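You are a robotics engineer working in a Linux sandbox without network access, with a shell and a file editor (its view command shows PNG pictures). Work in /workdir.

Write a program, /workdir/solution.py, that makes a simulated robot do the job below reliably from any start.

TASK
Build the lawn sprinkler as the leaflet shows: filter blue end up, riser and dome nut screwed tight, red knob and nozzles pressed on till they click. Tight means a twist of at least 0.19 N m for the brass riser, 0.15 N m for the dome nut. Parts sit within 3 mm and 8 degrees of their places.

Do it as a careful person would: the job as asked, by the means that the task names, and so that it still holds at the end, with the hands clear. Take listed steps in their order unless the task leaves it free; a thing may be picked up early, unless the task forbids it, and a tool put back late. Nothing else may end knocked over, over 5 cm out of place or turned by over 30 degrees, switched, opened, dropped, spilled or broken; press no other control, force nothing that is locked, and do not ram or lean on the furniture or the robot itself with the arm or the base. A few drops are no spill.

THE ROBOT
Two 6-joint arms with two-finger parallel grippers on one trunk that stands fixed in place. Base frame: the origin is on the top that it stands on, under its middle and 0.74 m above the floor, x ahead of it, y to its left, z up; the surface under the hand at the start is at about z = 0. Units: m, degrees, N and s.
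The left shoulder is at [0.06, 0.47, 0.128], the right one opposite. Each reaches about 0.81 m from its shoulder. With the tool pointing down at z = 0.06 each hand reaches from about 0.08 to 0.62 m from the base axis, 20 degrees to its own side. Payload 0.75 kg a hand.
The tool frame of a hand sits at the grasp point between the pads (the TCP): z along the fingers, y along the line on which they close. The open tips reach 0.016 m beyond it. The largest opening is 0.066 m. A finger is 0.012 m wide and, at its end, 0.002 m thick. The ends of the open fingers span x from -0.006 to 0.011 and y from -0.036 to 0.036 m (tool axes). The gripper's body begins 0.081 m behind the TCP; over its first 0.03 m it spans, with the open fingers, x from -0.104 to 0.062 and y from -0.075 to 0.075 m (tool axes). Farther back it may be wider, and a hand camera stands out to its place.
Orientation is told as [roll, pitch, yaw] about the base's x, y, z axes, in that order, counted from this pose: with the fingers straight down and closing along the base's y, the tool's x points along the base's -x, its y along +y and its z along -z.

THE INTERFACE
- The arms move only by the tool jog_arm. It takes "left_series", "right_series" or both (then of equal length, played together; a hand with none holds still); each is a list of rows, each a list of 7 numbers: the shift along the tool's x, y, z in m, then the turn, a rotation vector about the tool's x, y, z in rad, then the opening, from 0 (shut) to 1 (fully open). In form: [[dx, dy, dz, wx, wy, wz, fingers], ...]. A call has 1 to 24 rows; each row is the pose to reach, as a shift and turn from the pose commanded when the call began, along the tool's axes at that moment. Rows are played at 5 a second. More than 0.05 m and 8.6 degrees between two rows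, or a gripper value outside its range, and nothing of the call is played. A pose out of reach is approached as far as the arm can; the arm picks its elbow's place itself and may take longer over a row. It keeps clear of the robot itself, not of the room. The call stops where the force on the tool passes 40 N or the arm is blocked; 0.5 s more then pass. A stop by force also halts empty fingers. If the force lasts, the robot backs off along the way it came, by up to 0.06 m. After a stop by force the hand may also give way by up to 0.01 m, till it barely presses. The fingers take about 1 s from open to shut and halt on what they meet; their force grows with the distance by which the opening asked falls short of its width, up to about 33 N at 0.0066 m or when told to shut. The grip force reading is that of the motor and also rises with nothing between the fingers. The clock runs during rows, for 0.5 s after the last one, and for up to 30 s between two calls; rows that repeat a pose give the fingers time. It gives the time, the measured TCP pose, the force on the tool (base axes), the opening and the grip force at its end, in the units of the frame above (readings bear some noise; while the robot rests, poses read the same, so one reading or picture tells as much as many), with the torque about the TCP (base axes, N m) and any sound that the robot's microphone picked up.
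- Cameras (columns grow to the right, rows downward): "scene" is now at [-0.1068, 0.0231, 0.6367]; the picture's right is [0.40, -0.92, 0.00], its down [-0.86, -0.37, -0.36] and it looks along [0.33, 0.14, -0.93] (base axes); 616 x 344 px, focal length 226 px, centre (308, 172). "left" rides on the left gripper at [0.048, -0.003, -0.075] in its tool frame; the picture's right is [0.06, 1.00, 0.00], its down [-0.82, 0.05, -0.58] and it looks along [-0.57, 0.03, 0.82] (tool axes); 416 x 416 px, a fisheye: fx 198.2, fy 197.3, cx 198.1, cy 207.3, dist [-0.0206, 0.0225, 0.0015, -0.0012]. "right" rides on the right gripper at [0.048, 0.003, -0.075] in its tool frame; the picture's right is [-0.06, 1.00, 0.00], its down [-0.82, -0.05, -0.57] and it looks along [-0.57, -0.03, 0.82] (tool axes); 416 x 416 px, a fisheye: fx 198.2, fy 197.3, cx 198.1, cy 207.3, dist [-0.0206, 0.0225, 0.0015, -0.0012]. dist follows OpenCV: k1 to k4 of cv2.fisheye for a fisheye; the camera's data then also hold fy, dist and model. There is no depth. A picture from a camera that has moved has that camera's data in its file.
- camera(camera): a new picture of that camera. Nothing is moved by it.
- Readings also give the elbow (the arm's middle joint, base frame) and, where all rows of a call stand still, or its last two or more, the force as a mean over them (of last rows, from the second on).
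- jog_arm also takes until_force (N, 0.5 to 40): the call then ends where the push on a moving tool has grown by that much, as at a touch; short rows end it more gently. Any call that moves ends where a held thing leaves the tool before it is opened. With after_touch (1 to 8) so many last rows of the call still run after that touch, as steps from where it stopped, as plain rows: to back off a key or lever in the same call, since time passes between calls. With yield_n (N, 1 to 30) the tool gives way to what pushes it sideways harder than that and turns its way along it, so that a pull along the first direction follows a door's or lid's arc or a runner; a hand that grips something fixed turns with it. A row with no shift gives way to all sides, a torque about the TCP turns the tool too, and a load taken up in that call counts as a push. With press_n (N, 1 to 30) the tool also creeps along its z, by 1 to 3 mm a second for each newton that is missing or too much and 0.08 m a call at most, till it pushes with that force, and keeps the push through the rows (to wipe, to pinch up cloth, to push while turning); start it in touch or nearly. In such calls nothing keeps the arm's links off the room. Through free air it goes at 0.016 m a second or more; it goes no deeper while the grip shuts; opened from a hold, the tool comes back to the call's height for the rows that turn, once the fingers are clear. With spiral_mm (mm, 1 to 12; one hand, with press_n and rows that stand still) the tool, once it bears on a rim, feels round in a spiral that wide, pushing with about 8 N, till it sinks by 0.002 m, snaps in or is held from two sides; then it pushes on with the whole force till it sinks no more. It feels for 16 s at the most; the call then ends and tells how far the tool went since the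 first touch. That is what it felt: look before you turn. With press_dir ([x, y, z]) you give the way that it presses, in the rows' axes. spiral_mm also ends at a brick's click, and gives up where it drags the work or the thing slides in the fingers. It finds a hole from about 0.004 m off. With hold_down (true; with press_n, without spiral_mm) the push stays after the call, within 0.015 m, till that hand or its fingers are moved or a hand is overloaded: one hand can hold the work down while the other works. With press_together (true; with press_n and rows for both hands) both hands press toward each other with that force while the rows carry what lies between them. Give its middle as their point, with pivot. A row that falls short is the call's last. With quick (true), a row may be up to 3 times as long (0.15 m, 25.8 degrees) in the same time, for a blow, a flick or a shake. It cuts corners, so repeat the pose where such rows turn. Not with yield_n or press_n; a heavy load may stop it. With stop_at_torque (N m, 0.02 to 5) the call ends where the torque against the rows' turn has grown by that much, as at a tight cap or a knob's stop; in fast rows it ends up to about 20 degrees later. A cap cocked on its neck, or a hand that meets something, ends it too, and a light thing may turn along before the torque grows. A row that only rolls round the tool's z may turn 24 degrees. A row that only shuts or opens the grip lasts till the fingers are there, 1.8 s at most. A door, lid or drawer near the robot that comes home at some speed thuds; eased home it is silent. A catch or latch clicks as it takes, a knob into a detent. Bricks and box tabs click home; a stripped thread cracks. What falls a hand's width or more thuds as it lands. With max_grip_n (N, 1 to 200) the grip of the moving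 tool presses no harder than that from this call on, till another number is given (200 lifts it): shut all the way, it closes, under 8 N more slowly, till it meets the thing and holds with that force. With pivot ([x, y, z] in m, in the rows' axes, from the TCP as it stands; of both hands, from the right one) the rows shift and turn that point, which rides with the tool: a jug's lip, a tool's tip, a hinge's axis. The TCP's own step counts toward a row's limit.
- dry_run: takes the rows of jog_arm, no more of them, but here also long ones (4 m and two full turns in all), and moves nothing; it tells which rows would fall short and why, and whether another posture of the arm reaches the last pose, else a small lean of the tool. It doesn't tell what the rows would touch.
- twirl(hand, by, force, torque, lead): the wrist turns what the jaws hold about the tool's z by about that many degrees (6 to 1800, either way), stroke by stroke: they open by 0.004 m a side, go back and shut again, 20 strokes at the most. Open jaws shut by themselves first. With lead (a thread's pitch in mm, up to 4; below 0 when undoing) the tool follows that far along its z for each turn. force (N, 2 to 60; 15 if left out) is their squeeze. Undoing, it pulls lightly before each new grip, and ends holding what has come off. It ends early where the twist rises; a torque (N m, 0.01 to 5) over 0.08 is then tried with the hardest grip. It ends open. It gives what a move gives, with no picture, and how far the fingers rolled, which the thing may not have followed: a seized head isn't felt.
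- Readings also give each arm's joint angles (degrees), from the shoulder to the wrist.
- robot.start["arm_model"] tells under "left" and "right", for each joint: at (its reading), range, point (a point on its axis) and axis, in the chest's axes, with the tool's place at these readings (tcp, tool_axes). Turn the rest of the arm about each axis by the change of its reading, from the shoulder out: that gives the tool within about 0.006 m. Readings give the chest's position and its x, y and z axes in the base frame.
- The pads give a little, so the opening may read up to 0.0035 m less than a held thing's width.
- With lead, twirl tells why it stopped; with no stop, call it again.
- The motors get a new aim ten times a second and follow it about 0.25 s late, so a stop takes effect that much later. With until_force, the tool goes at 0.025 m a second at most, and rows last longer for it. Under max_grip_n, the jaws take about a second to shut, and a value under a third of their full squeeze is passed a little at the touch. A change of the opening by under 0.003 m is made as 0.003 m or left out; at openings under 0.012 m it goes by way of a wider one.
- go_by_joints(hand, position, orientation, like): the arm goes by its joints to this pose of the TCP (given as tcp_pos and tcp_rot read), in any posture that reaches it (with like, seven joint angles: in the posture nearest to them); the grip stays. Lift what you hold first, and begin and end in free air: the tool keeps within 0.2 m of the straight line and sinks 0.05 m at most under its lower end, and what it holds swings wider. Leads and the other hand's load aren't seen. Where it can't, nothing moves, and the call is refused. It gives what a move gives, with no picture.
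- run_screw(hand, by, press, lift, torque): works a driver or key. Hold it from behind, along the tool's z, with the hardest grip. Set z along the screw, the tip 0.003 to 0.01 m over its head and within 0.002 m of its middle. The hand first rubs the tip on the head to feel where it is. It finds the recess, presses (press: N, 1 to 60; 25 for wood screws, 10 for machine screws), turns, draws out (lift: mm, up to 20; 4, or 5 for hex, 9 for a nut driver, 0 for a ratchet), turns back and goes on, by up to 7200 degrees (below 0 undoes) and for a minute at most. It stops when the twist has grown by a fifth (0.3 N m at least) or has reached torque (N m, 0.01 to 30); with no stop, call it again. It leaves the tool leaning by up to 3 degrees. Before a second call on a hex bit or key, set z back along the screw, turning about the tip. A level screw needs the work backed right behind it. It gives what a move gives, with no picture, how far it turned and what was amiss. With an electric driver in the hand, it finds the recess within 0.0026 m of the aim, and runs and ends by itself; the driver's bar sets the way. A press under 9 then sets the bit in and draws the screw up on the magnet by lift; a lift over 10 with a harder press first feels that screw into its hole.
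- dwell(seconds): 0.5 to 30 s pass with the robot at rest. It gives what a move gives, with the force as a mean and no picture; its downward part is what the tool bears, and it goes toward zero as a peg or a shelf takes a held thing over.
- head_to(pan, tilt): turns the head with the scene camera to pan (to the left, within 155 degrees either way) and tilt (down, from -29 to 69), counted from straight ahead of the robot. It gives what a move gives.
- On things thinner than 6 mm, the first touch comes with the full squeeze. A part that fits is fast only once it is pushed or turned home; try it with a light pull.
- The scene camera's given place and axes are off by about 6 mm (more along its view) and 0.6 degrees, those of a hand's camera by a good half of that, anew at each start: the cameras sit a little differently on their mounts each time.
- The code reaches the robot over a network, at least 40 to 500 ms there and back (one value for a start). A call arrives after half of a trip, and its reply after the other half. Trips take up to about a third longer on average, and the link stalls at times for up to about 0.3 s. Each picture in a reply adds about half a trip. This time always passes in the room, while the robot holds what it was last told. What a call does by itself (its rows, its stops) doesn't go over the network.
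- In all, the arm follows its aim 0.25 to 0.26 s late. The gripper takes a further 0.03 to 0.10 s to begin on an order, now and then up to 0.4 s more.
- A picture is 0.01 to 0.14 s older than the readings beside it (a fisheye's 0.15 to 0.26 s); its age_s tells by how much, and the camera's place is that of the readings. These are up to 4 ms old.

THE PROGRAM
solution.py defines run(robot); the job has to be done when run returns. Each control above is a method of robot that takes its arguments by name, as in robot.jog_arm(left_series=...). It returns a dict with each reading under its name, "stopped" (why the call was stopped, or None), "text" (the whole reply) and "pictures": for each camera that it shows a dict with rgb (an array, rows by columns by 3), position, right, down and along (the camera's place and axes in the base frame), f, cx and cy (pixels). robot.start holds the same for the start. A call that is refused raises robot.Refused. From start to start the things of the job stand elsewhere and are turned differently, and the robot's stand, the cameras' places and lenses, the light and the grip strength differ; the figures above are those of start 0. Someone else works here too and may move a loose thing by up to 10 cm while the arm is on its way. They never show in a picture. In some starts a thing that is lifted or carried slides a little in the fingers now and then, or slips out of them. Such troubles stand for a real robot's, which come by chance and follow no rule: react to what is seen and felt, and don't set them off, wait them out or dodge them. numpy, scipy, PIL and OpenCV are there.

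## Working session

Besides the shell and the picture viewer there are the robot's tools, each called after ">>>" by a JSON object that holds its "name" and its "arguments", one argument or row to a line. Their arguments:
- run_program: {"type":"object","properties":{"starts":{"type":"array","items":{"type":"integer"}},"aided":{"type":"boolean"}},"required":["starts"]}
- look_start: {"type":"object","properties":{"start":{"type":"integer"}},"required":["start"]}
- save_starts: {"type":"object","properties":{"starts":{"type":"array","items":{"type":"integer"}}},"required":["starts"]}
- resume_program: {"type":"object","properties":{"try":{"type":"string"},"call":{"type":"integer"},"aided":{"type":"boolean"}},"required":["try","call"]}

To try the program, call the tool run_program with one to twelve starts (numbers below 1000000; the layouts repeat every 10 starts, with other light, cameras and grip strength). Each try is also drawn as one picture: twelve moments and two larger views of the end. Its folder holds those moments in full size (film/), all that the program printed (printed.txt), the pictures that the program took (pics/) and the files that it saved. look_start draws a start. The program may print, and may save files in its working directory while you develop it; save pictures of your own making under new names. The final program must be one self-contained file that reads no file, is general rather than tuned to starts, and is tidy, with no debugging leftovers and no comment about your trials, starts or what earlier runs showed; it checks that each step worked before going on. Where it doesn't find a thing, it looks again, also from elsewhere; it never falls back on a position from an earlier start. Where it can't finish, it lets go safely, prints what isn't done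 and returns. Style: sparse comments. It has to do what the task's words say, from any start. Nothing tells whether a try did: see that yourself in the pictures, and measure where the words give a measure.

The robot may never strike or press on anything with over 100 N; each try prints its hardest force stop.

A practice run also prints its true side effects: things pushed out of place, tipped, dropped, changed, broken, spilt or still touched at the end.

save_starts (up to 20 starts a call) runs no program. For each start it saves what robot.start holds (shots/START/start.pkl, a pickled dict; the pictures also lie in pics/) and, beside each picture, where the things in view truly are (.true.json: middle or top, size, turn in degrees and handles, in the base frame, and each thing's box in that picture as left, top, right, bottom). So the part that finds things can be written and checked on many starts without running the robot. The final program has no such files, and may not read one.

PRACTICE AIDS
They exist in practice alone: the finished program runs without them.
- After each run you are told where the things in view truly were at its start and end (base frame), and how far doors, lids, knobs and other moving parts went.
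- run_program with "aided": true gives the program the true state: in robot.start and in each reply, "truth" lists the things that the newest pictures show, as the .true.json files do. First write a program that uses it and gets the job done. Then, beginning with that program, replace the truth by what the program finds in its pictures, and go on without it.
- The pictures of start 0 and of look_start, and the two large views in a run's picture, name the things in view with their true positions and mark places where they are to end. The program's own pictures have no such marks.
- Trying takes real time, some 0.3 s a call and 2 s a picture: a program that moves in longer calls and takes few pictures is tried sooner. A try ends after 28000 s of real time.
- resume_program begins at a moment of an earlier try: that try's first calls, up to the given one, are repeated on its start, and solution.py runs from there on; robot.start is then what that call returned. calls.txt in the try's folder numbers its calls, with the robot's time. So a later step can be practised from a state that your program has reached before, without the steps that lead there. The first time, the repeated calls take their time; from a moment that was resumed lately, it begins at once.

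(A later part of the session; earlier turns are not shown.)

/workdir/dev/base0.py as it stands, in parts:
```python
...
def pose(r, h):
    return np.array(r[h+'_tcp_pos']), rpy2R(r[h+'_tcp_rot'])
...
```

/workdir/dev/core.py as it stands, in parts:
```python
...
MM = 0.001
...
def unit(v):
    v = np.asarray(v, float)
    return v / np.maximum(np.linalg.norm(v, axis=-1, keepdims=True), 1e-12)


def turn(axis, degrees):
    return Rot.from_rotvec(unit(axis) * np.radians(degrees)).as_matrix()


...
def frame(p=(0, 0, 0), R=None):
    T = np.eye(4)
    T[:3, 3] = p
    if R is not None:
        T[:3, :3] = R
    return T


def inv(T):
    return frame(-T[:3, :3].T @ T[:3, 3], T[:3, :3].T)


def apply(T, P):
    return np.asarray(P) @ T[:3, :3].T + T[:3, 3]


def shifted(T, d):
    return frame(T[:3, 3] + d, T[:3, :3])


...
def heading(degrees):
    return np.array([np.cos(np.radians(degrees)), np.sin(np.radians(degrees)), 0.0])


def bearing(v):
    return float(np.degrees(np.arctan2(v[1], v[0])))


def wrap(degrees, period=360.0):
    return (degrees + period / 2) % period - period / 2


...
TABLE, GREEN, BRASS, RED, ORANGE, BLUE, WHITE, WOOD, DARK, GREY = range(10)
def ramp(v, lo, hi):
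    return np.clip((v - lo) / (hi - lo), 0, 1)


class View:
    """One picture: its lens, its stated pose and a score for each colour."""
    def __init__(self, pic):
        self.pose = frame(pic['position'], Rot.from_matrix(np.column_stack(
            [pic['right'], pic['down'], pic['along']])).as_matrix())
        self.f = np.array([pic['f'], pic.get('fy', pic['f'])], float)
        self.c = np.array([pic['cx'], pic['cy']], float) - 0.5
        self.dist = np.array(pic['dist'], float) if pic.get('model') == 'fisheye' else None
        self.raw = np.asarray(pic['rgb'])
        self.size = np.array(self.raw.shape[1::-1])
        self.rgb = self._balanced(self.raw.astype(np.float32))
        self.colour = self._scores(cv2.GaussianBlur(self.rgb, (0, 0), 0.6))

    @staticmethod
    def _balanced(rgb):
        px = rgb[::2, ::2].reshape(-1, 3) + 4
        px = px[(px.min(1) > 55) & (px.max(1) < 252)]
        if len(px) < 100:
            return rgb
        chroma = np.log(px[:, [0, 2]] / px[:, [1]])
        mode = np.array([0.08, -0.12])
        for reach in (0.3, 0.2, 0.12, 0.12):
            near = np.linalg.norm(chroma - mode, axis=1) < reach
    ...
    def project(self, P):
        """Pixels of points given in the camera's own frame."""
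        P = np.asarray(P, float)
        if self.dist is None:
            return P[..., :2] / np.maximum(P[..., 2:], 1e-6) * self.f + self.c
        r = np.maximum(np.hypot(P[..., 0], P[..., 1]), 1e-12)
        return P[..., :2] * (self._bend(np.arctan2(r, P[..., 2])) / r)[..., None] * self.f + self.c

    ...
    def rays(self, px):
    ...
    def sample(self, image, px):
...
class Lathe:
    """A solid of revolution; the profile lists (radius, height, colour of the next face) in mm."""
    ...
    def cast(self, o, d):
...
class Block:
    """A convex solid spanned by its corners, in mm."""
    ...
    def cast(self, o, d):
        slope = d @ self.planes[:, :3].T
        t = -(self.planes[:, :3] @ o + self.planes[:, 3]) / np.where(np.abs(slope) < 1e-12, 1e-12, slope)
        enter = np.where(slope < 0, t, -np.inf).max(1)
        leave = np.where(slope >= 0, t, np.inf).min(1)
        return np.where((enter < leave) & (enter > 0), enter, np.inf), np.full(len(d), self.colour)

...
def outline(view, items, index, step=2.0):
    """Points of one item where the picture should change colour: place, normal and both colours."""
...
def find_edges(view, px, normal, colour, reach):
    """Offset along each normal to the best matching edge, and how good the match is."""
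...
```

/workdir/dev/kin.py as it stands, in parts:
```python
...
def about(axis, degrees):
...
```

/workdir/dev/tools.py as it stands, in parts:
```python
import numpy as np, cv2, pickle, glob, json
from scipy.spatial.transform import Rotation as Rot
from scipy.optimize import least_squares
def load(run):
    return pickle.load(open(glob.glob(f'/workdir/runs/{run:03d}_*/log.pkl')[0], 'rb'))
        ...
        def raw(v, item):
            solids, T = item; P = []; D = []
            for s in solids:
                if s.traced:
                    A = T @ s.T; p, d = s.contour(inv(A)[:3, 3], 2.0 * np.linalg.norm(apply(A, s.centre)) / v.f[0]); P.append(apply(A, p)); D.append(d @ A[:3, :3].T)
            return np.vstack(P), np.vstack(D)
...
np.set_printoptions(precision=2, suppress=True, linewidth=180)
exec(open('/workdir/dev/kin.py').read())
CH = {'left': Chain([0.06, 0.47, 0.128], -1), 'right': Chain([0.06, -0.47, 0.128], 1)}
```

```bash
cd /workdir; cat > dev/parts.py <<'E'


# ---------------------------------------------------------------- the things

class Stance:
    """A way of resting on the table, with points that show the thing and points beside it."""

    def __init__(self, solids, colours, pose, period, cell):
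        self.pose, self.period, self.cell = pose, period, cell * MM
        extent = max(np.linalg.norm(apply(pose @ s.T, s.centre)[:2]) + s.reach for s in solids) + 0.015
        pitch = self.cell / 3
        line = np.arange(-extent, extent, pitch)
        grid = np.stack(np.meshgrid(line, line, [0.0]), -1).reshape(-1, 3)
        depth, colour, _ = cast([(solids, shifted(pose, -10 * Z))], unit(grid - 10 * Z))
        solid = np.isfinite(depth).reshape(len(line), -1)
        grid[:, 2] = np.where(solid.ravel(), 10 - depth, 0)
        grid[:, 2] = np.maximum(grid[:, 2] - 0.003, 0.7 * grid[:, 2])
        self.marks = []
        for c in colours:
            own = (colour == c).reshape(solid.shape)
            core = cv2.distanceTransform(own.astype(np.uint8), cv2.DIST_L2, 3).ravel() * pitch
            inner = grid[core > min(0.002, 0.6 * core.max())]
            away = cv2.distanceTransform((~own).astype(np.uint8), cv2.DIST_L2, 3).ravel() * pitch
            outer = grid[(away > 1.3 * self.cell) & (away < 2.6 * self.cell)] * [1, 1, 0] + 0.7 * inner[:, 2].mean() * Z
            self.marks.append((c, scatter(inner, 36), scatter(outer, 36)))
        inner = self.marks[0][1]
        self.core = inner[np.argsort(np.linalg.norm(inner[:, :2], axis=1))[:4]]


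def scatter(points, count):
    chosen, far = [0], np.full(len(points), np.inf)
    while len(chosen) < min(count, len(points)):
        far = np.minimum(far, np.linalg.norm(points[:, :2] - points[chosen[-1], :2], axis=1))
        chosen.append(far.argmax())
    return points[chosen]


def lying(radius, middle, droop=0.0):
    return frame(radius * MM * Z, turn(Y, 90 + droop)) @ frame(-middle * MM * Z)


class Kind:
    """A sort of thing. Its frame has z along its axis, from the lower end; sizes are in mm."""

    def __init__(self, name, solids, colours, rests, bulk, hold=0.0, width=0.0, cell=3.0):
        self.name, self.solids, self.colours, self.rests, self.cell = name, solids, colours, rests, cell
        self.bulk, self.hold, self.width = np.array(bulk, float) * MM, hold * MM, width * MM
        self.middle = self.bulk[:, :3].mean(0)

    @cached_property
    def stances(self):
        return [Stance(self.solids, self.colours, pose, period, self.cell) for pose, period in self.rests]


def prism(radius, z0, z1, sides):
    return [radius * heading(360 * (k + 0.5) / sides) + z * Z for k in range(sides) for z in (z0, z1)]


def box(xs, ys, zs):
    return [(x, y, z) for x in xs for y in ys for z in zs]


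UPRIGHT = (np.eye(4), 0)
STEM = np.array([62.3, 0, 0])
BARBS = [68 * heading(a) for a in (0, 120, 240)]

FOOT = Kind('foot', [
    Lathe([(0, 0, GREEN), (85, 0, GREEN), (85, 6.2, GREEN), (21, 24, GREEN), (21, 34, GREEN), (10.6, 34, GREEN),
           (10.6, 45.5, BRASS), (7.05, 45.5, DARK), (7.05, 20, DARK), (0, 20, DARK)]),
    Lathe([(10, 15, GREEN), (10, 95.6, ORANGE), (12.8, 95.6, ORANGE), (12.8, 104, ORANGE), (7.8, 104, ORANGE),
           (7.8, 127, ORANGE), (0, 127, ORANGE)], (0, 0, 16.8), X),
    Lathe([(11, 10, GREEN), (11, 34.4, GREEN), (2.9, 34.4, BRASS), (2.9, 44, BRASS), (0, 44, BRASS)], STEM)],
    (GREEN, ORANGE), [(np.eye(4), 360)], [(0, 0, 20, 85)], cell=7)
KNOB = Kind('red knob', [Lathe([(0, 0, RED), (15, 0, RED), (15, 14.5, RED), (13.6, 16, RED), (0, 16, RED)])],
            (RED,), [UPRIGHT, (lying(15, 8), 360)], [(0, 0, 8, 16)], hold=7.5, width=30, cell=4)
FILTER = Kind('filter', [Lathe([(0, 0, GREY), (5, 0, GREY), (6.2, 3, GREY), (6.2, 24, BLUE), (6.4, 24, BLUE),
                                (6.4, 36, BLUE), (0, 36, BLUE)])],
              (BLUE,), [UPRIGHT, (lying(6.4, 30), 360)], [(0, 0, z, 7) for z in (6, 18, 30)], hold=31, width=13)
RISER = Kind('riser', [
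    Block(prism(18.47, 0, 32, 6), BRASS),
    Lathe([(8.5, 31, BRASS), (8.5, 60, BRASS), (12, 60, BRASS), (12, 64, BRASS), (4.2, 64, BRASS),
           (4.2, 113, BRASS), (0, 113, BRASS)])],
    (BRASS,), [(lying(14.5, 45, 6), 360), (np.eye(4), 60)],
    [(0, 0, 16, 20), (0, 0, 45, 10), (0, 0, 62, 12), (0, 0, 80, 6), (0, 0, 94, 6), (0, 0, 108, 6)],
    hold=44, width=17, cell=4)
BUSH = Kind('bush', [Lathe([(5.2, 0, WHITE), (12, 0, WHITE), (12, 8, WHITE), (5.2, 8, WOOD), (5.2, 0, WOOD)])],
            (WHITE,), [(frame(14 * MM * Z), 0), UPRIGHT, (lying(12, 4), 180)], [(0, 0, 4, 12)], hold=4.8, width=24)
ROTOR = Kind('rotor', [Lathe([(0, 0, BRASS), (16, 0, BRASS), (16, 28, BRASS), (4.6, 28, DARK), (4.6, 1, DARK),
                              (0, 1, DARK)])]
             + [Lathe([(3.55, 10, BRASS), (3.55, 64, BRASS)], (0, 0, 5.8), b) for b in BARBS]
             + [Lathe([(0, 5, BRASS), (3.6, 5, BRASS), (3.6, 20, BRASS), (7.9, 20, BRASS), (7.9, 23.8, BRASS),
                       (3.05, 23.8, BRASS), (3.05, 31.6, BRASS), (0, 31.6, BRASS)], b) for b in BARBS],
             (BRASS,), [(np.eye(4), 120)],
             [(0, 0, 14, 17)] + [(*(f * b[:2]), z, r) for b in BARBS
                                 for f, z, r in ((0.45, 6, 5), (0.7, 6, 5), (1, 8, 7), (1, 24, 9))],
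             hold=19, width=32, cell=4)
NUT = Kind('dome nut', [Lathe([(0, 0, BRASS), (14.2, 0, BRASS), (14.2, 11.7, BRASS), (11.2, 18, BRASS),
                               (7, 21.5, BRASS), (0, 23, BRASS)])],
           (BRASS,), [UPRIGHT, (lying(14.2, 9), 360)], [(0, 0, 10, 15)], hold=6.5, width=28.4, cell=4)
NOZZLE = Kind('nozzle', [Lathe([(0, 0, ORANGE), (7.9, 0, ORANGE), (7.9, 15, ORANGE), (4.8, 21, ORANGE),
                                (0, 21, ORANGE)])],
              (ORANGE,), [(lying(8, 10), 360), UPRIGHT], [(0, 0, 7, 9), (0, 0, 14, 8)], hold=8.5, width=16)
BOARD = Kind('board', [Block(box((-75, 75), (-22, 22), (0, 5)), WOOD), Block(box((-75, -31), (-22, 22), (0, 20)), WOOD)],
             (WOOD,), [(np.eye(4), 360)], [(0, 0, 0, 75)], cell=5)

# The leaflet leans on a stand that faces its own x; the ellipses are its green drawings.
EASEL = np.array([[0.098, 0.0], [-0.058, 0.268], [-0.098, 0.0]])
EASEL_HALF = 0.211
DRAWINGS = np.array([[-159, 222, 38, 19], [-72, 201, 28, 13], [45, 200, 40, 13], [144, 201, 22, 11],
                     [-57, 114, 20, 9], [-159, 27, 18, 9], [-34, 31, 28, 13], [114, 50, 30, 33]]) * MM
LEAFLET = [Block([(x / MM, y / MM, z / MM) for x, z in EASEL for y in (-EASEL_HALF, EASEL_HALF)], WHITE, False)]


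def fingers(gap):
    h = gap / MM / 2
    blades = [[(x, s * (h + y), 16) for x in (-1.6, 8.2) for y in (0.2, 1.8)]
              + [(x, s * (h + y), -14) for x in (-12, 14.4) for y in (3.1, 15)] for s in (1, -1)]
    roots = [[(x, s * (h + y), -13.9) for x in (-12, 14.4) for y in (3.1, 15)]
             + [(x, s * (h + y), -55) for x in (-27, 28) for y in (5, 32)] for s in (1, -1)]
    return [Block(b, DARK) for b in blades] + [Block(b, DARK, False) for b in roots]
E
cat > dev/sight.py <<'E'


# ---------------------------------------------------------------- finding and measuring

def spread_out(points, spots):
    """Points of a thing for each of many (x, y, heading) places."""
    a = np.radians(spots[:, 2:])
    c, s = np.cos(a), np.sin(a)
    return np.stack([spots[:, :1] + c * points[:, 0] - s * points[:, 1],
                     spots[:, 1:2] + s * points[:, 0] + c * points[:, 1], points[:, 2] + 0 * a], -1)


def tint(views, points, colour, past_dark=True):
    """Mean score of a colour over each row of points, and the share of them that was in sight."""
    total = seen = share = 0
    for view in views:
        P = apply(inv(view.pose), points)
        px = view.project(P)
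        weight = view.inside(px) * (P[..., 2] > 0.01) * view.sample(view.free, px)
        score = view.sample(view.colour[..., colour], px)
        if past_dark:
            weight = weight * np.maximum(score, 1 - view.sample(view.colour[..., DARK], px))
        total, seen = total + (weight * score).sum(-1), seen + weight.sum(-1)
        share = np.maximum(share, weight.mean(-1))
    return total / np.maximum(seen, 1e-6), share


def likeness(views, marks, spots):
    total = 0
    for k, (colour, inner, outer) in enumerate(marks):
        inside, share = tint(views, spread_out(inner, spots), colour)
        outside = tint(views, spread_out(outer, spots), colour)[0]
        total = total + (inside - outside) * ramp(share, 0.15, 0.8) * (0.25 if k else 1)
    return total / (0.75 + 0.25 * len(marks))


def climb(score, spot, steps, rounds=4):
    moves = np.array(np.meshgrid(*[(0, -1, 1) if s else (0,) for s in steps])).reshape(3, -1).T * steps
    for _ in range(rounds):
        values = score(spot + moves)
        spot, moves = spot + moves[values.argmax()], moves * 0.62
    return values.max(), spot


def place_of(spot):
    return frame([spot[0], spot[1], 0], turn(Z, spot[2]))


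def scan(views, kind, centre, radius, allowed=None, count=4):
    """Likely poses of a kind of thing on the table around a point, as (score, pose), best first."""
    found = []
    for stance in kind.stances:
        line = np.arange(-radius, radius, stance.cell)
        spots = np.stack(np.meshgrid(centre[0] + line, centre[1] + line, [0.0]), -1).reshape(-1, 3)
        spots = spots[np.linalg.norm(spots[:, :2] - centre[:2], axis=1) <= radius]
        hint = tint(views, spread_out(stance.core, spots), stance.marks[0][0], False)[0]
        spots = spots[np.argsort(-hint)[:min(1500, (hint > 0.15).sum())]]
        if allowed and len(spots):
            spots = spots[allowed(spots * [1, 1, 0])]
        if not len(spots):
            continue
        step = 15 if kind.bulk[:, 3].max() + np.ptp(kind.bulk[:, :3]) > 0.05 else 30
        spots = np.vstack([spots + [0, 0, a] for a in np.arange(0, max(stance.period, 1), step)])
        score = partial(likeness, views, stance.marks)
        values = score(spots)
        for _ in range(count):
            k = values.argmax()
            if values[k] < 0.1:
                break
            value, spot = climb(score, spots[k], np.array([stance.cell, stance.cell, step * bool(stance.period)]) / 2)
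            found.append((value, place_of(spot) @ stance.pose))
            values[np.linalg.norm(spots[:, :2] - spots[k, :2], axis=1) < 0.015] = 0
    return sorted(found, key=lambda f: -f[0])


def find_leaflet(views):
    """Pose of the leaflet by its green drawings, or None."""
    a = np.radians(np.arange(0, 360, 45))

    def rings(grow, add):
        u = DRAWINGS[:, :1] + (DRAWINGS[:, 2:3] * grow + add) * np.cos(a)
        v = DRAWINGS[:, 1:2] + (DRAWINGS[:, 3:] * grow + add) * np.sin(a)
        return np.stack([0.095 - v * 0.5, u, v * 0.866], -1).reshape(-1, 3)

    inner, outer = rings(0.6, 0), rings(1, 0.012)
    score = partial(likeness, views, [(GREEN, inner, outer)])
    spots = []
    for view in views:
        _, _, stats, middles = cv2.connectedComponentsWithStats((view.colour[..., GREEN] > 0.5).astype(np.uint8))
        blobs = [k for k in np.argsort(-stats[:, 4])[1:16] if stats[k, 4] > 8]
        for ray in view.rays(middles[blobs]) @ view.pose[:3, :3].T:
            for mark in inner.reshape(-1, len(a), 3).mean(1)[[0, 2, 6, 7]]:
                if ray[2] < -0.2:
                    p = view.pose[:3, 3] + ray * (mark[2] - view.pose[2, 3]) / ray[2]
                    spots += [(*(p - about('z', yaw) @ mark)[:2], yaw) for yaw in range(0, 360, 4)]
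    if not spots:
        return None
    spots = np.array(spots)
    spots = spots[((views[0].pose[:2, 3] - spots[:, :2]) * heading(spots[:, 2])[:2].T).sum(1) > -0.35]
    value, spot = max((climb(score, s, np.array([0.008, 0.008, 2]), 6) for s in spots[np.argsort(-score(spots))[:8]]),
                      key=lambda f: f[0])
    return (value, place_of(spot)) if value > 0.1 else None


Fit = namedtuple('Fit', 'pose quality count information')


def fit(views, solids, pose, spread, axes=np.eye(3), pivot=(0, 0, 0), reaches=(6, 3, 2, 2)):
    """Moves a model till its outline lies on the pictures' edges.

    `spread` tells how far it may be off along and about `axes`, in mm and degrees."""
    centre = apply(pose, pivot)
    prior = 1 / np.maximum(np.r_[np.array(spread[:3]) * MM, np.radians(spread[3:])], 1e-6) ** 2
    x, now = np.zeros(6), pose
    for reach in reaches:
        J, offset, match = [], [], []
        for view in views:
            P, px, normal, colour = outline(view, [(solids, inv(view.pose) @ now)] + view.clutter, 0)
            if len(P):
                o, m = find_edges(view, px, normal, colour, reach)
                g = np.stack([((view.project(P + 1e-5 * e) - px) * normal).sum(1) / 1e-5
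                              for e in axes.T @ view.pose[:3, :3]], 1)
                lever = (apply(view.pose, P) - apply(now, pivot)) @ axes
                J.append(np.hstack([g, np.cross(lever, g)]))
                offset.append(o)
                match.append(m)
        if sum(map(len, J)) < 6:
            return Fit(pose, 0.0, 0, np.zeros((6, 6)))
        J, offset, match = np.vstack(J), np.concatenate(offset), np.concatenate(match)
        trust = ramp(match, 0.08, 0.4) * min(1, 40 * len(views) / len(J)) / 0.35 ** 2
        step = np.zeros(6)
        for k in range(8):
            weight = trust / (1 + ((J @ step - offset) / max(0.45, reach / (1.5 + k))) ** 2)
            H = J.T @ (J * weight[:, None])
            step = np.linalg.solve(H + np.diag(prior), J.T @ (weight * offset) - prior * x)
        x = x + step
        R = Rot.from_rotvec(axes @ x[3:]).as_matrix()
        now = frame(centre + axes @ x[:3] + R @ (pose[:3, 3] - centre), R @ pose[:3, :3])
    good = (match > 0.1) / (1 + ((J @ step - offset) / 1.0) ** 4)
    return Fit(now, float(good.mean()), len(J), H)
E
python3 - <<'E'
s=open('/workdir/dev/core.py').read()
s=s.replace("import numpy as np\nimport cv2\n","from collections import namedtuple\nfrom functools import cached_property, partial\n\nimport cv2\nimport numpy as np\nfrom scipy.optimize import least_squares\n")
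s=s.replace("np.sin(np.radians(degrees)), 0.0])","np.sin(np.radians(degrees)), 0.0 * degrees])")
s=s.replace("""(0, 0), 0.6))
""","""(0, 0), 0.6))
        self.free = np.ones(self.raw.shape[:2], np.float32)
        self.clutter = []

    def hide(self, solids, pose):
        \"\"\"Leaves out of any search what these solids cover.\"\"\"
        px = np.stack(np.meshgrid(*[np.arange(n // 2) * 2 + 0.5 for n in self.size]), -1)
        hit = np.isfinite(cast([(solids, inv(self.pose) @ pose)], self.rays(px).reshape(-1, 3))[0])
        cover = cv2.dilate(hit.reshape(px.shape[:2]).astype(np.float32), np.ones((3, 3)))
        self.free *= 1 - cv2.resize(cover, tuple(self.size))
""")
open('/workdir/dev/core.py','w').write(s)
s=open('/workdir/dev/tools.py').read()
s=s.replace("exec(open('/workdir/dev/kin.py').read())","for _f in ('kin','parts','sight'): exec(open(f'/workdir/dev/{_f}.py').read())")
open('/workdir/dev/tools.py','w').write(s)
E
cat > /tmp/t5.py <<'E'
import sys,time,os; sys.path.insert(0,'dev')
from tools import *
NAMES={'foot':FOOT,'rotor':ROTOR,'riser':RISER,'nut':NUT,'knob':KNOB,'filter':FILTER,'nozzle':NOZZLE,'board':BOARD,'bush':BUSH}
for s in sorted(map(int,os.listdir('shots'))):
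    if not os.path.exists(f'shots/{s}/start.pkl'): continue
    st=pickle.load(open(f'shots/{s}/start.pkl','rb')); tr=json.load(open(f'shots/{s}/pics/000_scene.true.json'))['things']
    t0=time.time(); v=View(st['pictures']['scene']); L=find_leaflet([v]); out=f'{s}:'
    t=[x for x in tr if x['name']=='leaflet']
    if L:
        v.hide(LEAFLET,L[1]); out+=f' leaf {L[0]:.2f}'
        out+=f' e{np.linalg.norm(L[1][:2,3]-t[0]["centre"][:2])*1000:.0f},{wrap(bearing(L[1][:3,0])+90-t[0]["yaw"]):.0f}' if t else f' {L[1][:2,3]}'
    else: out+=' noleaf'
    taken=[]
    for n,k in NAMES.items():
        T=[x for x in tr if x['name'].endswith(n)]
        def allowed(p):
            ok=np.ones(len(p),bool)
            for c,r in taken: ok&=np.linalg.norm(p[:,:2]-c[:2],axis=1)>r
            return ok
        F=scan([v],k,np.array([0.3,0]),0.62,allowed,count=5); got=[]
        for val,P in F:
            if all(np.linalg.norm(apply(P,k.middle)[:2]-apply(Q,k.middle)[:2])>0.02 for _,Q in got): got.append((val,P))
        N={'nozzle':3,'bush':2}.get(n,1); out+=f' | {n[:3]}'
        for val,P in got[:N]:
            c=apply(P,k.middle); e=min([np.linalg.norm(c[:2]-x['centre'][:2]) for x in T]+[0.999])*1000
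            out+=f' {val:.2f}'+('' if e<{'foot':35,'rotor':30,'riser':25}.get(n,18) else f'!{e:.0f}')
            if n!='board':
                for b in k.bulk: taken.append((apply(P,b[:3]),b[3]+0.006))
            if n=='foot': taken.append((apply(P,[0.11,0,0]),0.028))
        if len(got)>N: out+=f' ({got[N][0]:.2f})'
    print(out,f'{time.time()-t0:.1f}s')
E
python3 /tmp/t5.py
```

```text
0: leaf 0.39 [-0.17 -0.07] | foo 0.82 | rot 0.62 (0.53) | ris 0.84!44 (0.80) | nut 0.87 (0.76) | kno 0.94 | fil 0.97!22 | noz 0.91 0.90 0.86 (0.32) | boa 0.33 (0.28) | bus 0.46!380 0.36!563 (0.34) 2.7s
3: leaf 0.16 e10,0 | foo 0.65 | rot 0.82 (0.38) | ris 0.78 (0.49) | nut 0.89 (0.42) | kno 0.91 | fil 0.89!32 (0.77) | noz 0.96 0.89 0.88 (0.12) | boa 0.37 (0.30) | bus 0.73!470 0.59!27 (0.56) 2.4s
4: leaf 0.17 [1.08 0.7 ] | foo 0.79 | rot 0.48 (0.41) | ris 0.71 (0.58) | nut 0.95 (0.63) | kno 0.98 | fil 0.89 | noz 0.89 0.72!394 0.35!133 (0.24) | boa 0.74 (0.53) | bus 0.52!615 0.32!671 (0.31) 2.2s
5: leaf 0.41 e4,0 | foo 0.75 | rot 0.85 (0.36) | ris 0.77 (0.51) | nut 0.65!22 (0.56) | kno 0.93 (0.42) | fil 0.95!19 (0.83) | noz 0.98 0.97 0.95 | boa 0.45!20 (0.33) | bus 0.49!513 0.46!571 (0.39) 2.1s
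7: leaf 0.45 [-0.15 -0.06] | foo 0.77 | rot 0.57 (0.39) | ris 0.71!32 (0.63) | nut 0.90 (0.47) | kno 0.83 | fil 0.90!27 (0.80) | noz 0.74 0.57 0.49 (0.13) | boa 0.51 (0.48) | bus 0.40!239 0.37!371 (0.36) 2.0s
8: leaf 0.18 [0.24 0.05] | foo 0.39!60 (0.38) | rot 0.58 (0.38) | ris 0.81 (0.55) | nut 0.84 (0.57) | kno 0.98 | fil 0.96 | noz 0.33 0.14!386 0.13!358 (0.13) | boa 0.59 (0.47) | bus 0.50 0.49!387 (0.37) 2.0s
9: leaf 0.45 e3,0 | foo 0.74 | rot 0.52 (0.44) | ris 0.83 (0.64) | nut 0.82 (0.69) | kno 0.96 | fil 0.56!24 (0.47) | noz 0.91 0.73 0.44!272 | boa 0.51 (0.43) | bus 0.49!567 0.45!653 (0.43) 2.1s
10: leaf 0.37 [-0.17 -0.07] | foo 0.82 | rot 0.73 (0.53) | ris 0.88!46 (0.80) | nut 0.94 (0.67) | kno 0.95 | fil 0.99 | noz 0.96 0.95 0.91 | boa 0.37 (0.35) | bus 0.41!389 0.22!687 (0.21) 2.3s
11: leaf 0.18 e143,61 | foo 0.83 (0.69) | rot 0.54 (0.39) | ris 0.73 (0.51) | nut 0.93 (0.64) | kno 0.94 (0.42) | fil 0.92!18 (0.79) | noz 0.91 0.90 0.87 | boa 0.40 (0.30) | bus 0.69 0.52!504 (0.48) 2.3s
12: leaf 0.48 e4,0 | foo 0.87 | rot 0.83 (0.43) | ris 0.80 (0.58) | nut 0.86 (0.60) | kno 0.89 (0.64) | fil 0.82!28 (0.73) | noz 0.97 0.91 0.88 | boa 0.42 (0.33) | bus 0.51!548 0.43!677 (0.39) 2.5s
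13: leaf 0.24 e6,0 | foo 0.68 | rot 0.86 (0.38) | ris 0.78 (0.51) | nut 0.91!18 (0.52) | kno 0.92 (0.58) | fil 0.87!21 (0.76) | noz 0.96 0.90 0.89 (0.14) | boa 0.31 (0.27) | bus 0.71!475 0.58!469 (0.50) 2.3s
14: leaf 0.15 [0.87 0.8 ] | foo 0.76 | rot 0.59 (0.41) | ris 0.79 (0.61) | nut 0.95 (0.61) | kno 0.98 | fil 0.90 | noz 0.90 0.82 0.80 (0.46) | boa 0.35 (0.31) | bus 0.52!700 0.45!712 (0.40) 2.4s
15: leaf 0.40 e7,0 | foo 0.76 | rot 0.72 (0.33) | ris 0.67 (0.52) | nut 0.80!18 (0.50) | kno 0.89 | fil 0.72 | noz 0.95 0.94 0.94 (0.31) | boa 0.37!999 (0.34) | bus 0.58!498 0.42!550 (0.39) 2.4s
16: leaf 0.52 e9,1 | foo 0.88 | rot 0.89 (0.51) | ris 0.87 (0.53) | nut 0.95 (0.51) | kno 0.88 (0.66) | fil 0.94!22 (0.62) | noz 0.98 0.98 0.97 (0.41) | boa 0.58 (0.54) | bus 0.27!756 0.27!738 (0.26) 2.5s
17: leaf 0.52 [-0.16 -0.07] | foo 0.86 | rot 0.85 (0.46) | ris 0.86 (0.72) | nut 0.93 (0.53) | kno 0.93 | fil 0.92 (0.66) | noz 0.97 0.96 0.95 (0.59) | boa 0.51 (0.36) | bus 0.92 0.92!20 (0.52) 2.6s
18: leaf 0.19 [-0.24 -0.09] | foo 0.80 | rot 0.77 (0.39) | ris 0.78 (0.53) | nut 0.94 (0.51) | kno 0.98 | fil 0.97 | noz 0.96 0.92 0.88 (0.39) | boa 0.42!999 (0.34) | bus 0.89 0.87 (0.40) 2.4s
19: leaf 0.47 e15,0 | foo 0.73 (0.53) | rot 0.46!36 (0.45) | ris 0.81 (0.63) | nut 0.83!27 (0.64) | kno 0.94 | fil | noz 0.89 0.76!24 0.68!19 (0.15) | boa 0.36 (0.32) | bus 0.52!638 0.49!571 (0.41) 2.4s
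20: leaf 0.55 [-0.16 -0.07] | foo 0.88 | rot 0.61 (0.49) | ris 0.84!39 (0.81) | nut 0.89 (0.70) | kno 0.95 | fil 0.95!24 (0.66) | noz 0.91 0.89 0.86!19 | boa 0.46 (0.42) | bus 0.64!22 0.29!579 (0.28) 2.5s
22: leaf 0.49 e2,0 | foo 0.75 | rot 0.80 (0.43) | ris 0.78 (0.59) | nut 0.88 (0.59) | kno 0.89 (0.37) | fil | noz 0.96 0.83 0.75 (0.11) | boa 0.28!629 (0.26) | bus 0.71!467 0.67!19 (0.63) 2.4s
24: leaf 0.22 [0.97 0.79] | foo 0.78 | rot 0.52 (0.38) | ris 0.68 (0.54) | nut 0.89!20 (0.66) | kno 0.97 | fil 0.84 (0.75) | noz 0.77 0.74 0.64!85 (0.35) | boa 0.29 (0.25) | bus 0.74 0.71 (0.48) 2.4s
25: leaf 0.46 e5,0 | foo 0.81 | rot 0.81 (0.32) | ris 0.66 (0.50) | nut 0.57!588 (0.45) | kno 0.91 | fil 0.92 (0.80) | noz 0.96 0.96 0.94 | boa 0.38!22 (0.32) | bus 0.64 0.41!691 (0.41) 2.4s
26: leaf 0.48 e3,-0 | foo 0.83 | rot 0.84 (0.53) | ris 0.81 (0.54) | nut 0.94 (0.46) | kno 0.90 (0.40) | fil 0.93!22 (0.82) | noz 0.98 0.97 0.96 (0.24) | boa 0.44 (0.40) | bus 0.25!826 0.15!840 2.4s
27: leaf 0.40 [-0.16 -0.07] | foo 0.76 | rot 0.84 (0.48) | ris 0.83 (0.71) | nut 0.94 (0.52) | kno 0.89 | fil 0.95 (0.62) | noz 0.96 0.94 0.92 (0.40) | boa 0.38 (0.31) | bus 0.79 0.72 (0.44) 2.5s
28: leaf 0.20 [-0.24 -0.09] | foo 0.82 | rot 0.65 (0.38) | ris 0.80 (0.53) | nut 0.96 (0.60) | kno 0.93 | fil 0.94 | noz 0.95 0.92 0.88 (0.39) | boa 0.53!999 (0.48) | bus 0.50!423 0.45!383 (0.43) 2.4s
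29: leaf 0.58 e8,0 | foo 0.85 | rot 0.57 (0.42) | ris 0.89 (0.63) | nut 0.91 (0.66) | kno 0.99 | fil 0.89!22 (0.77) | noz 0.96 0.89 0.84 | boa 0.64 (0.47) | bus 0.86 0.78 (0.57) 2.6s
30: leaf 0.50 [-0.16 -0.07] | foo 0.78 | rot 0.59 (0.53) | ris 0.87!40 (0.77) | nut 0.81 (0.70) | kno 0.92 | fil 0.92 | noz 0.88 0.87 0.87 | boa 0.31 (0.29) | bus 0.58 0.52 (0.32) 2.3s
31: leaf 0.20 e147,63 | foo 0.82 (0.65) | rot 0.56 (0.38) | ris 0.68 (0.47) | nut 0.87 (0.66) | kno 0.84!19 | fil 0.85 (0.71) | noz 0.90 0.86 0.77 (0.18) | boa 0.29!520 (0.29) | bus 0.51!551 0.38!572 (0.26) 2.4s
32: leaf 0.38 [ 0.19 -0.26] | foo 0.77 | rot 0.66 (0.41) | ris 0.73 (0.60) | nut 0.89 (0.58) | kno 0.81 (0.54) | fil 0.60!43 (0.52) | noz 0.90 0.84 0.72 (0.19) | boa 0.29!224 (0.27) | bus 0.48!581 0.42!797 (0.34) 2.3s
33: leaf 0.14 e534,-67 | foo | rot 0.74 (0.43) | ris 0.72 (0.55) | nut 0.84 (0.45) | kno 0.83 (0.44) | fil 0.53!23 (0.45) | noz 0.95 0.87 0.58!341 (0.18) | boa 0.33!614 (0.32) | bus 0.42!790 0.40!534 (0.37) 2.0s
34: leaf 0.17 [ 1.13 -1.43] | foo 0.85 | rot 0.55 (0.43) | ris 0.77 (0.57) | nut 0.96 (0.64) | kno 0.98 | fil 0.94!37 (0.85) | noz 0.89!19 0.82 0.80!18 | boa 0.55 (0.45) | bus 0.61!309 0.43!681 (0.41) 2.5s
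35: leaf 0.52 e9,-0 | foo 0.79 | rot 0.82 (0.36) | ris 0.75 (0.49) | nut 0.87!21 (0.57) | kno 0.92 (0.41) | fil 0.93!28 | noz 0.97 0.97 0.95 | boa 0.38!999 (0.32) | bus 0.49!657 0.43!501 (0.41) 2.5s
36: leaf 0.38 e26,1 | foo 0.87 | rot 0.78 (0.51) | ris 0.82 (0.54) | nut 0.87 (0.44) | kno 0.87!22 (0.49) | fil 0.93!36 (0.80) | noz 0.95 0.95 0.94 (0.48) | boa 0.53 (0.40) | bus 0.31!788 0.30!559 (0.25) 2.2s
37: leaf 0.23 [-0.15 -0.06] | foo 0.84 | rot 0.62 (0.40) | ris 0.74 (0.70) | nut 0.91!21 (0.53) | kno 0.88!18 | fil 0.95!32 (0.83) | noz 0.96 0.95!18 0.94!22 (0.32) | boa 0.42!20 (0.32) | bus 0.53!569 0.51!448 (0.49) 2.3s
38: leaf 0.22 [-0.23 -0.08] | foo 0.76 | rot 0.75 (0.39) | ris 0.76 (0.53) | nut 0.92 (0.50) | kno 0.98 | fil 0.97 | noz 0.97 0.91 0.88 | boa 0.41!999 (0.38) | bus 0.90 0.88 (0.40) 2.1s
39: leaf 0.48 e9,-0 | foo 0.81 | rot 0.50 (0.44) | ris 0.85 (0.64) | nut 0.90 (0.68) | kno 0.97 | fil 0.79!32 (0.68) | noz 0.91 0.84!150 0.79 | boa 0.53 (0.39) | bus 0.49!614 0.27!588 (0.26) 2.4s
```

```bash
cd /workdir; cat >> dev/tools.py <<'E'
PAL = np.array([[0,0,0],[0,255,0],[255,255,0],[255,0,0],[255,130,0],[0,80,255],[255,255,255],[150,60,160],[30,30,70],[0,0,0]], float)
def classes(v): return (v.colour @ PAL).clip(0, 255).astype(np.uint8)
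def start(s): return pickle.load(open(f'/workdir/shots/{s}/start.pkl', 'rb'))
E
cat > /tmp/t3.py <<'E'
import sys; sys.path.insert(0,'dev')
from tools import *
ims=[]
for s in (8,33,22,16):
    v=View(start(s)['pictures']['scene']); ims+=[v.raw,v.rgb.clip(0,255).astype(np.uint8),classes(v)]
grid(ims,3)
E
python3 /tmp/t3.py
```

```text
(no output)
```

View /tmp/a.png

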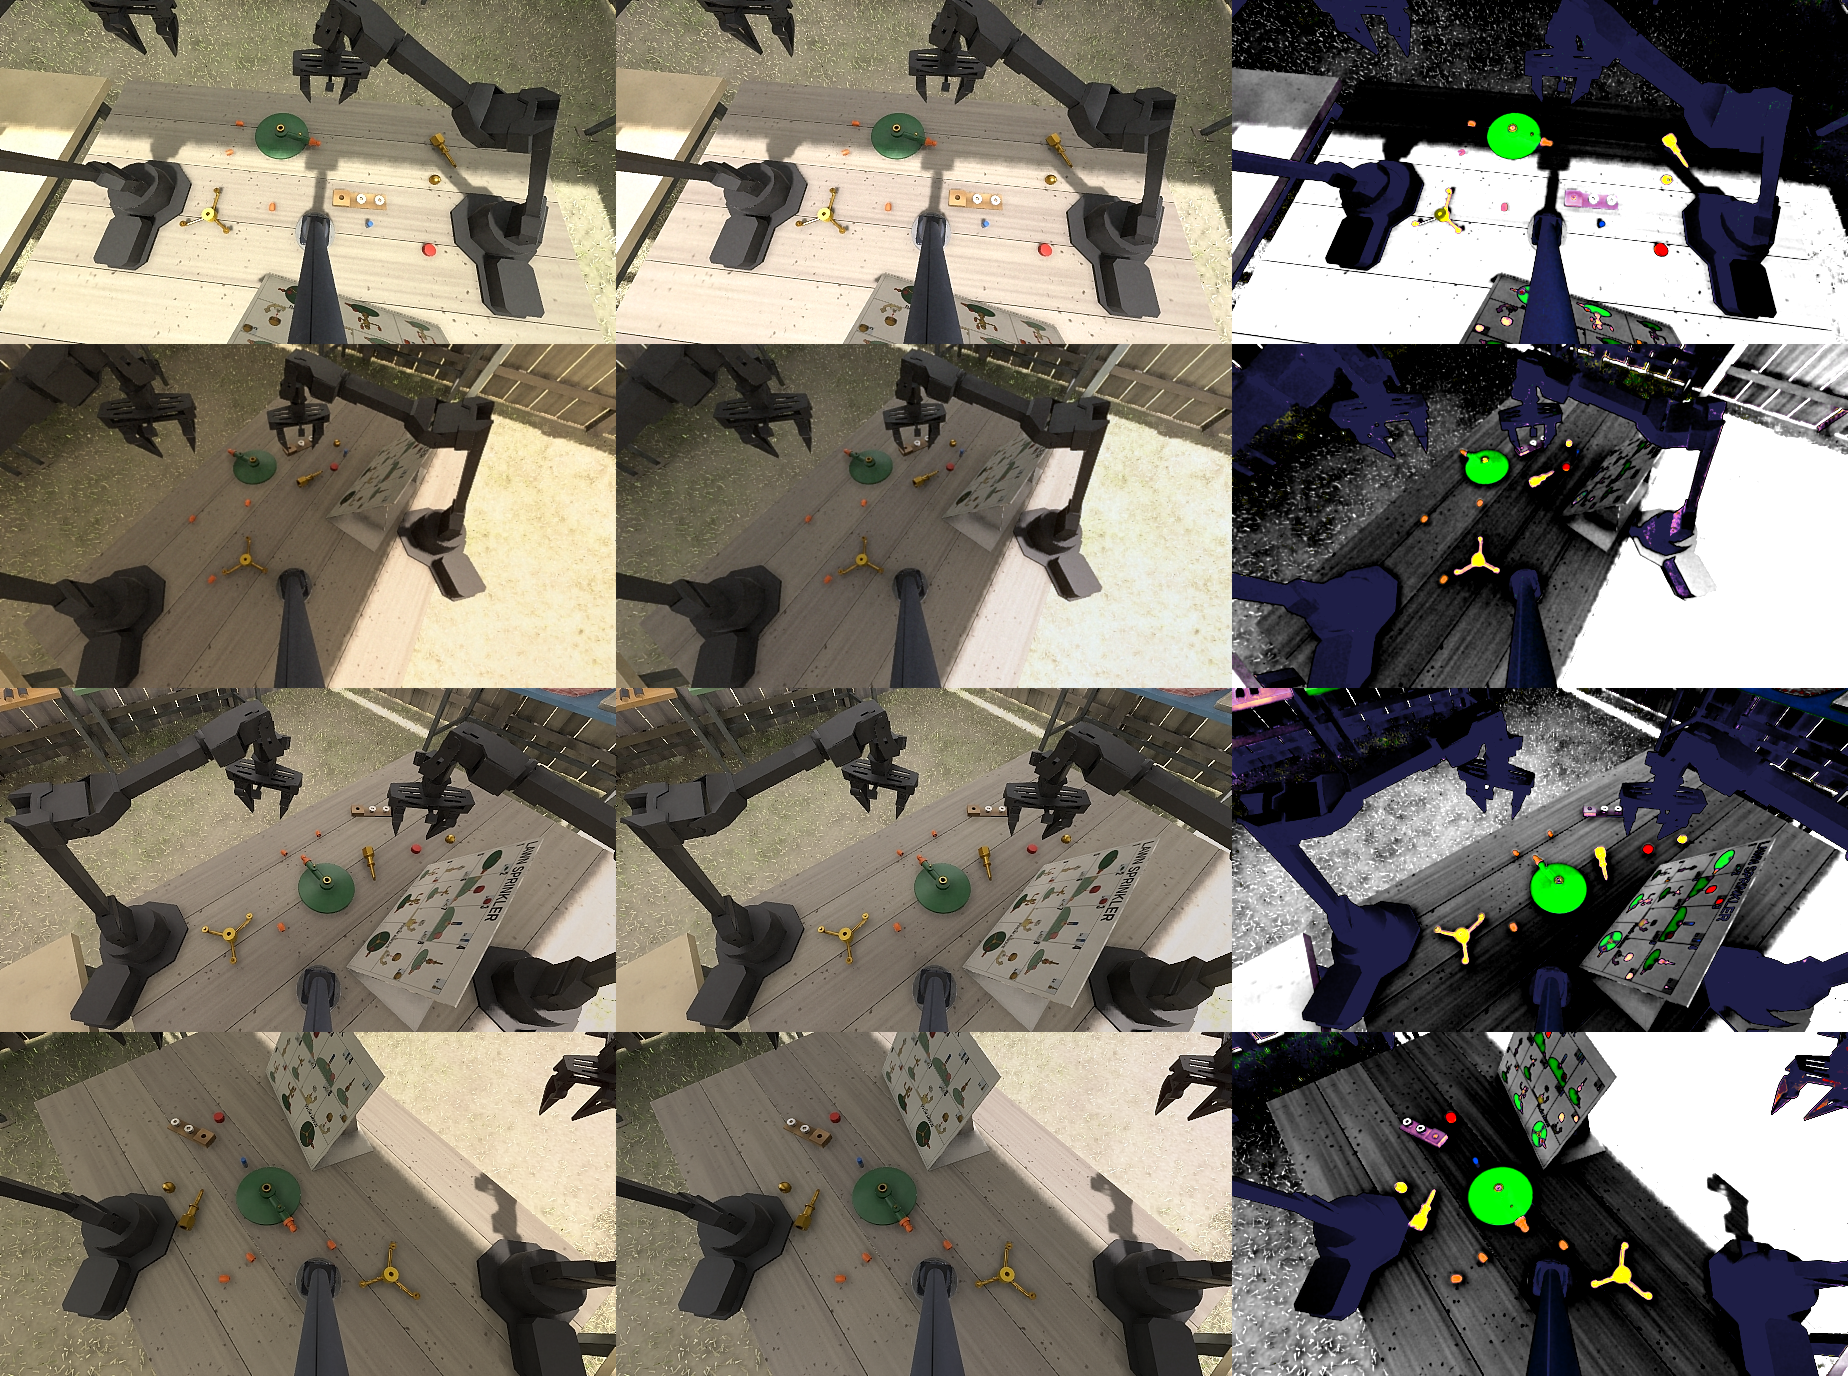

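```bash
cd /workdir; cat > /tmp/t3.py <<'E'
import sys,os; sys.path.insert(0,'dev')
from tools import *
def chroma(raw):
    v=cv2.GaussianBlur(raw.astype(np.float32),(0,0),0.6)
    l=0.65*np.log((v+8)/(285-v)); c=np.stack([l[...,0]-l[...,1],l[...,1]-l[...,2]],-1); lum=v[...,1]
    px=c[::2,::2].reshape(-1,2); lu=lum[::2,::2].ravel(); ok=(lu>55)&(lu<240)
    mode=np.array([0.08,0.12])
    for reach in (0.3,0.2,0.12,0.12):
        near=ok&(np.linalg.norm(px-mode,axis=1)<reach)
        if near.sum()>50: mode=np.median(px[near],0)
    return c-mode,lum,mode
C={'foot':(0,160,0),'filter':(0,0,255),'rotor':(200,200,0),'riser':(120,120,0),'nut':(0,180,180),'nozzle':(255,130,0),'knob':(255,0,0),'board':(200,0,200)}
im=np.full((1000,1500,3),255,np.uint8); im2=im.copy()
P=lambda c:(int(500+c[0]*500),int(700-c[1]*450))
for g in np.arange(-1,2.1,0.2):
    cv2.line(im,P((g,-1)),P((g,2)),(220,220,220) if abs(g)>.01 else (0,0,0)); cv2.line(im,P((-1,g)),P((2,g)),(220,220,220) if abs(g)>.01 else (0,0,0))
rng=np.random.default_rng(0); modes=[]
for s in sorted(map(int,os.listdir('shots'))):
    if not os.path.exists(f'shots/{s}/start.pkl'): continue
    st=start(s)
    for cam in ('scene','left','right'):
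        c,lum,mode=chroma(st['pictures'][cam]['rgb']); modes.append(mode)
        if cam=='scene':
            v=View(st['pictures'][cam]); p=v.project(apply(inv(v.pose),rng.uniform([-0.1,-0.3,0],[0.3,0.3,0],(60,3)))); p=p[v.inside(p)].astype(int)
            for x,y in p:
                if lum[y,x]>60: cv2.circle(im,P(c[y,x]),1,(0,0,0) if lum[y,x]<200 else (150,150,150),-1)
        for t in json.load(open(f'shots/{s}/pics/000_{cam}.true.json'))['things']:
            n=t['name'].split()[-1]
            if n not in C: continue
            x0,y0,x1,y1=t['box']; b=c[max(y0,0):y1+1,max(x0,0):x1+1].reshape(-1,2); l=lum[max(y0,0):y1+1,max(x0,0):x1+1].ravel()
            if len(b)<12: continue
            sat=np.linalg.norm(b,axis=1)*(l>25); fr={'rotor':.1,'foot':.45,'filter':.12,'board':.25,'riser':.2}.get(n,.3)
            k=np.argsort(-sat)[:max(2,int(fr*len(b)))]
            for j in rng.choice(k,4): cv2.circle(im,P(b[j]),2,C[n],-1)
            cv2.circle(im,P(np.median(b[k],0)),5,C[n],1)
print(np.percentile(modes,[0,10,50,90,100],axis=0))
grid([im],1)
E
python3 /tmp/t3.py
```

```text
Traceback (most recent call last):
  File "/tmp/t3.py", line 30, in <module>
    x0,y0,x1,y1=t['box']; b=c[max(y0,0):y1+1,max(x0,0):x1+1].reshape(-1,2); l=lum[max(y0,0):y1+1,max(x0,0):x1+1].ravel()
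                ~^^^^^^^
KeyError: 'box'
```

View /tmp/a.png

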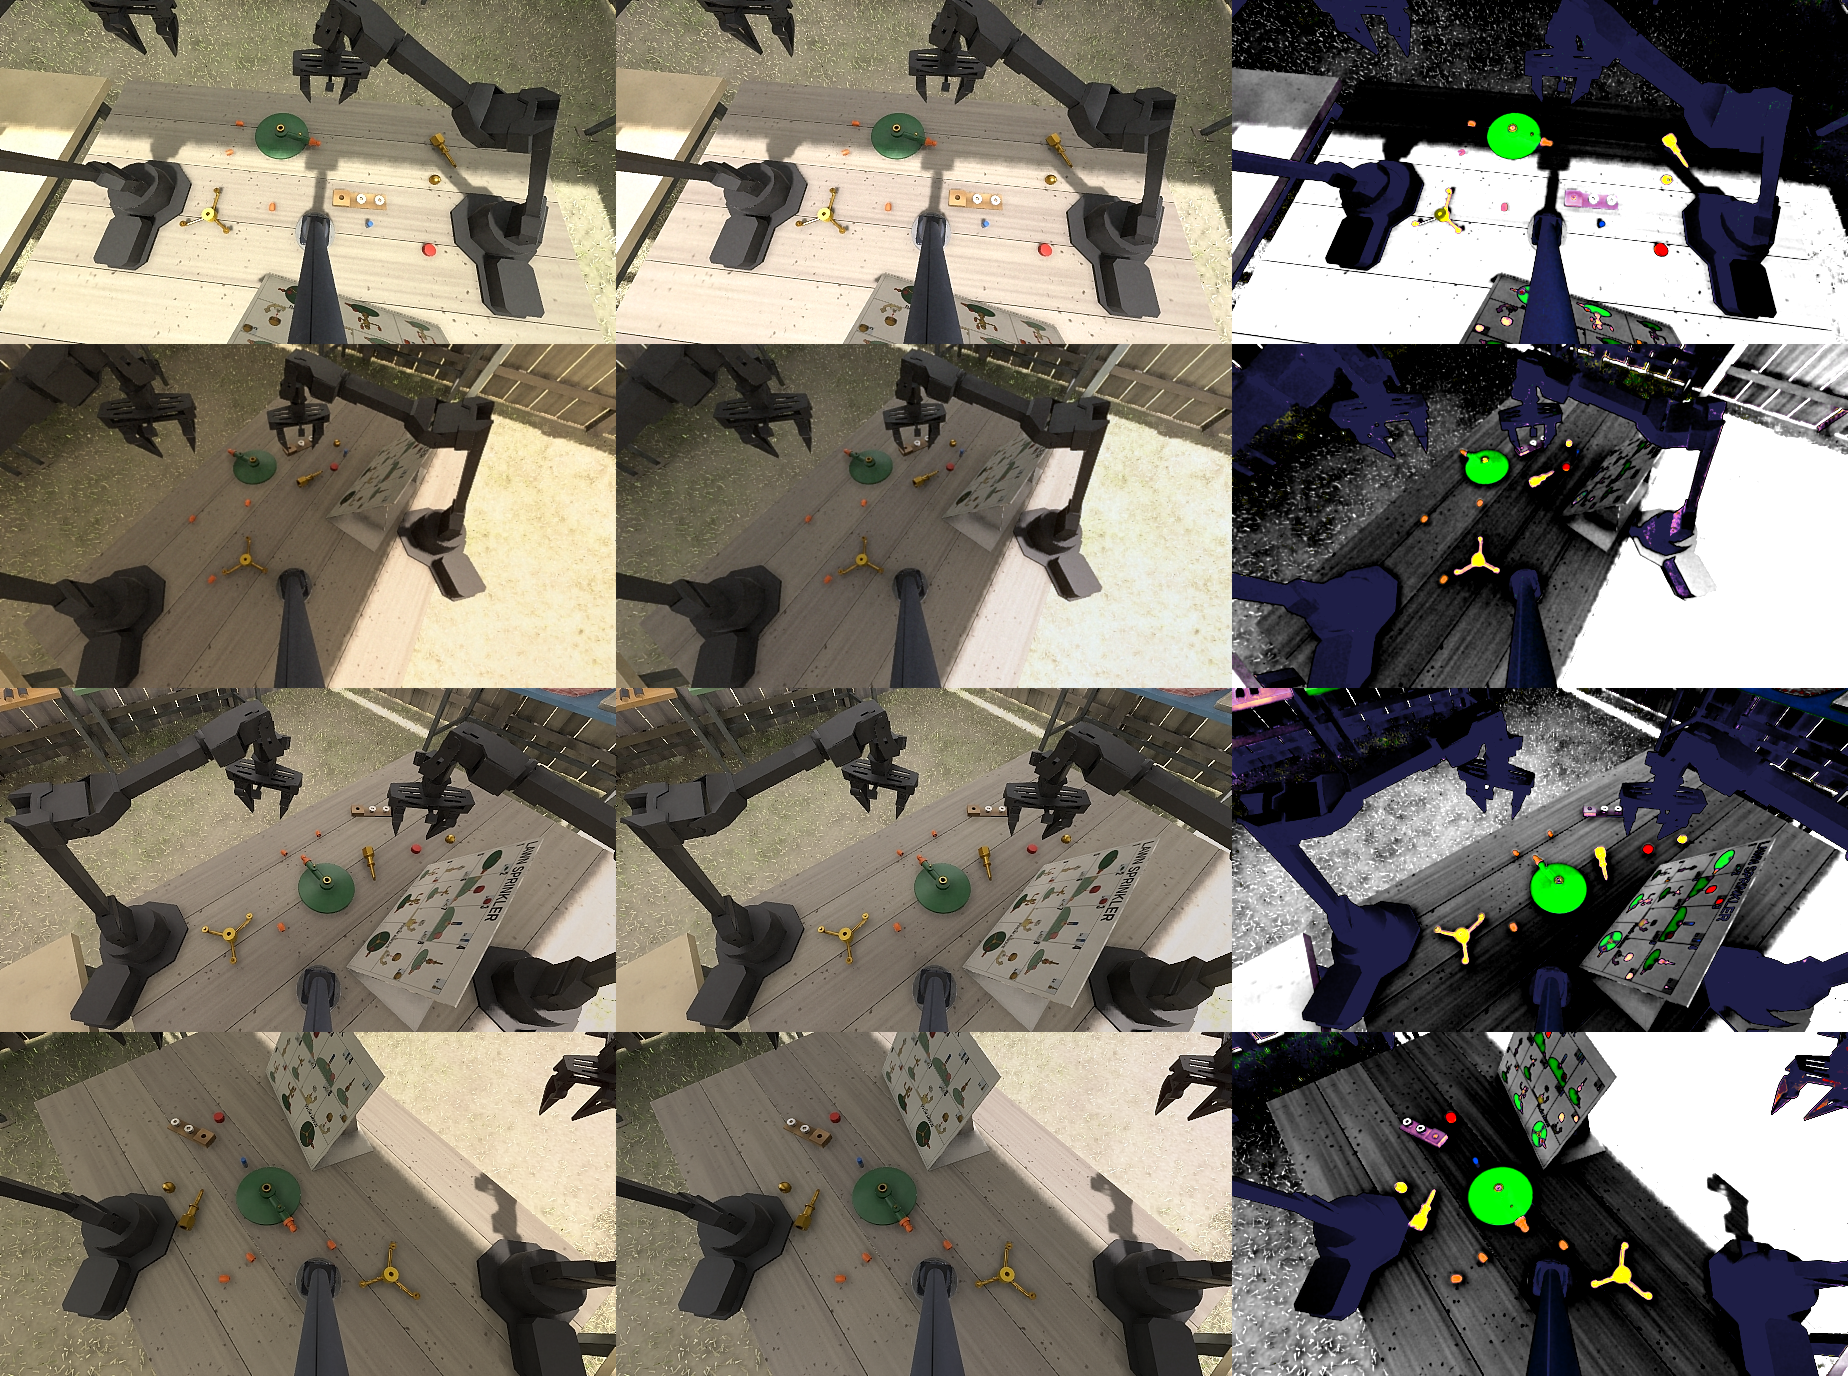

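```bash
cd /workdir; sed -i "s/if n not in C: continue/if n not in C or 'box' not in t: continue/; s/grid(\[im\],1)/grid([cv2.resize(im,None,fx=.75,fy=.75,interpolation=cv2.INTER_AREA)],1)/" /tmp/t3.py; python3 /tmp/t3.py && echo ok
```

```text
[[-0.08  0.07]
 [ 0.01  0.14]
 [ 0.09  0.19]
 [ 0.17  0.26]
 [ 0.31  0.34]]
ok
```

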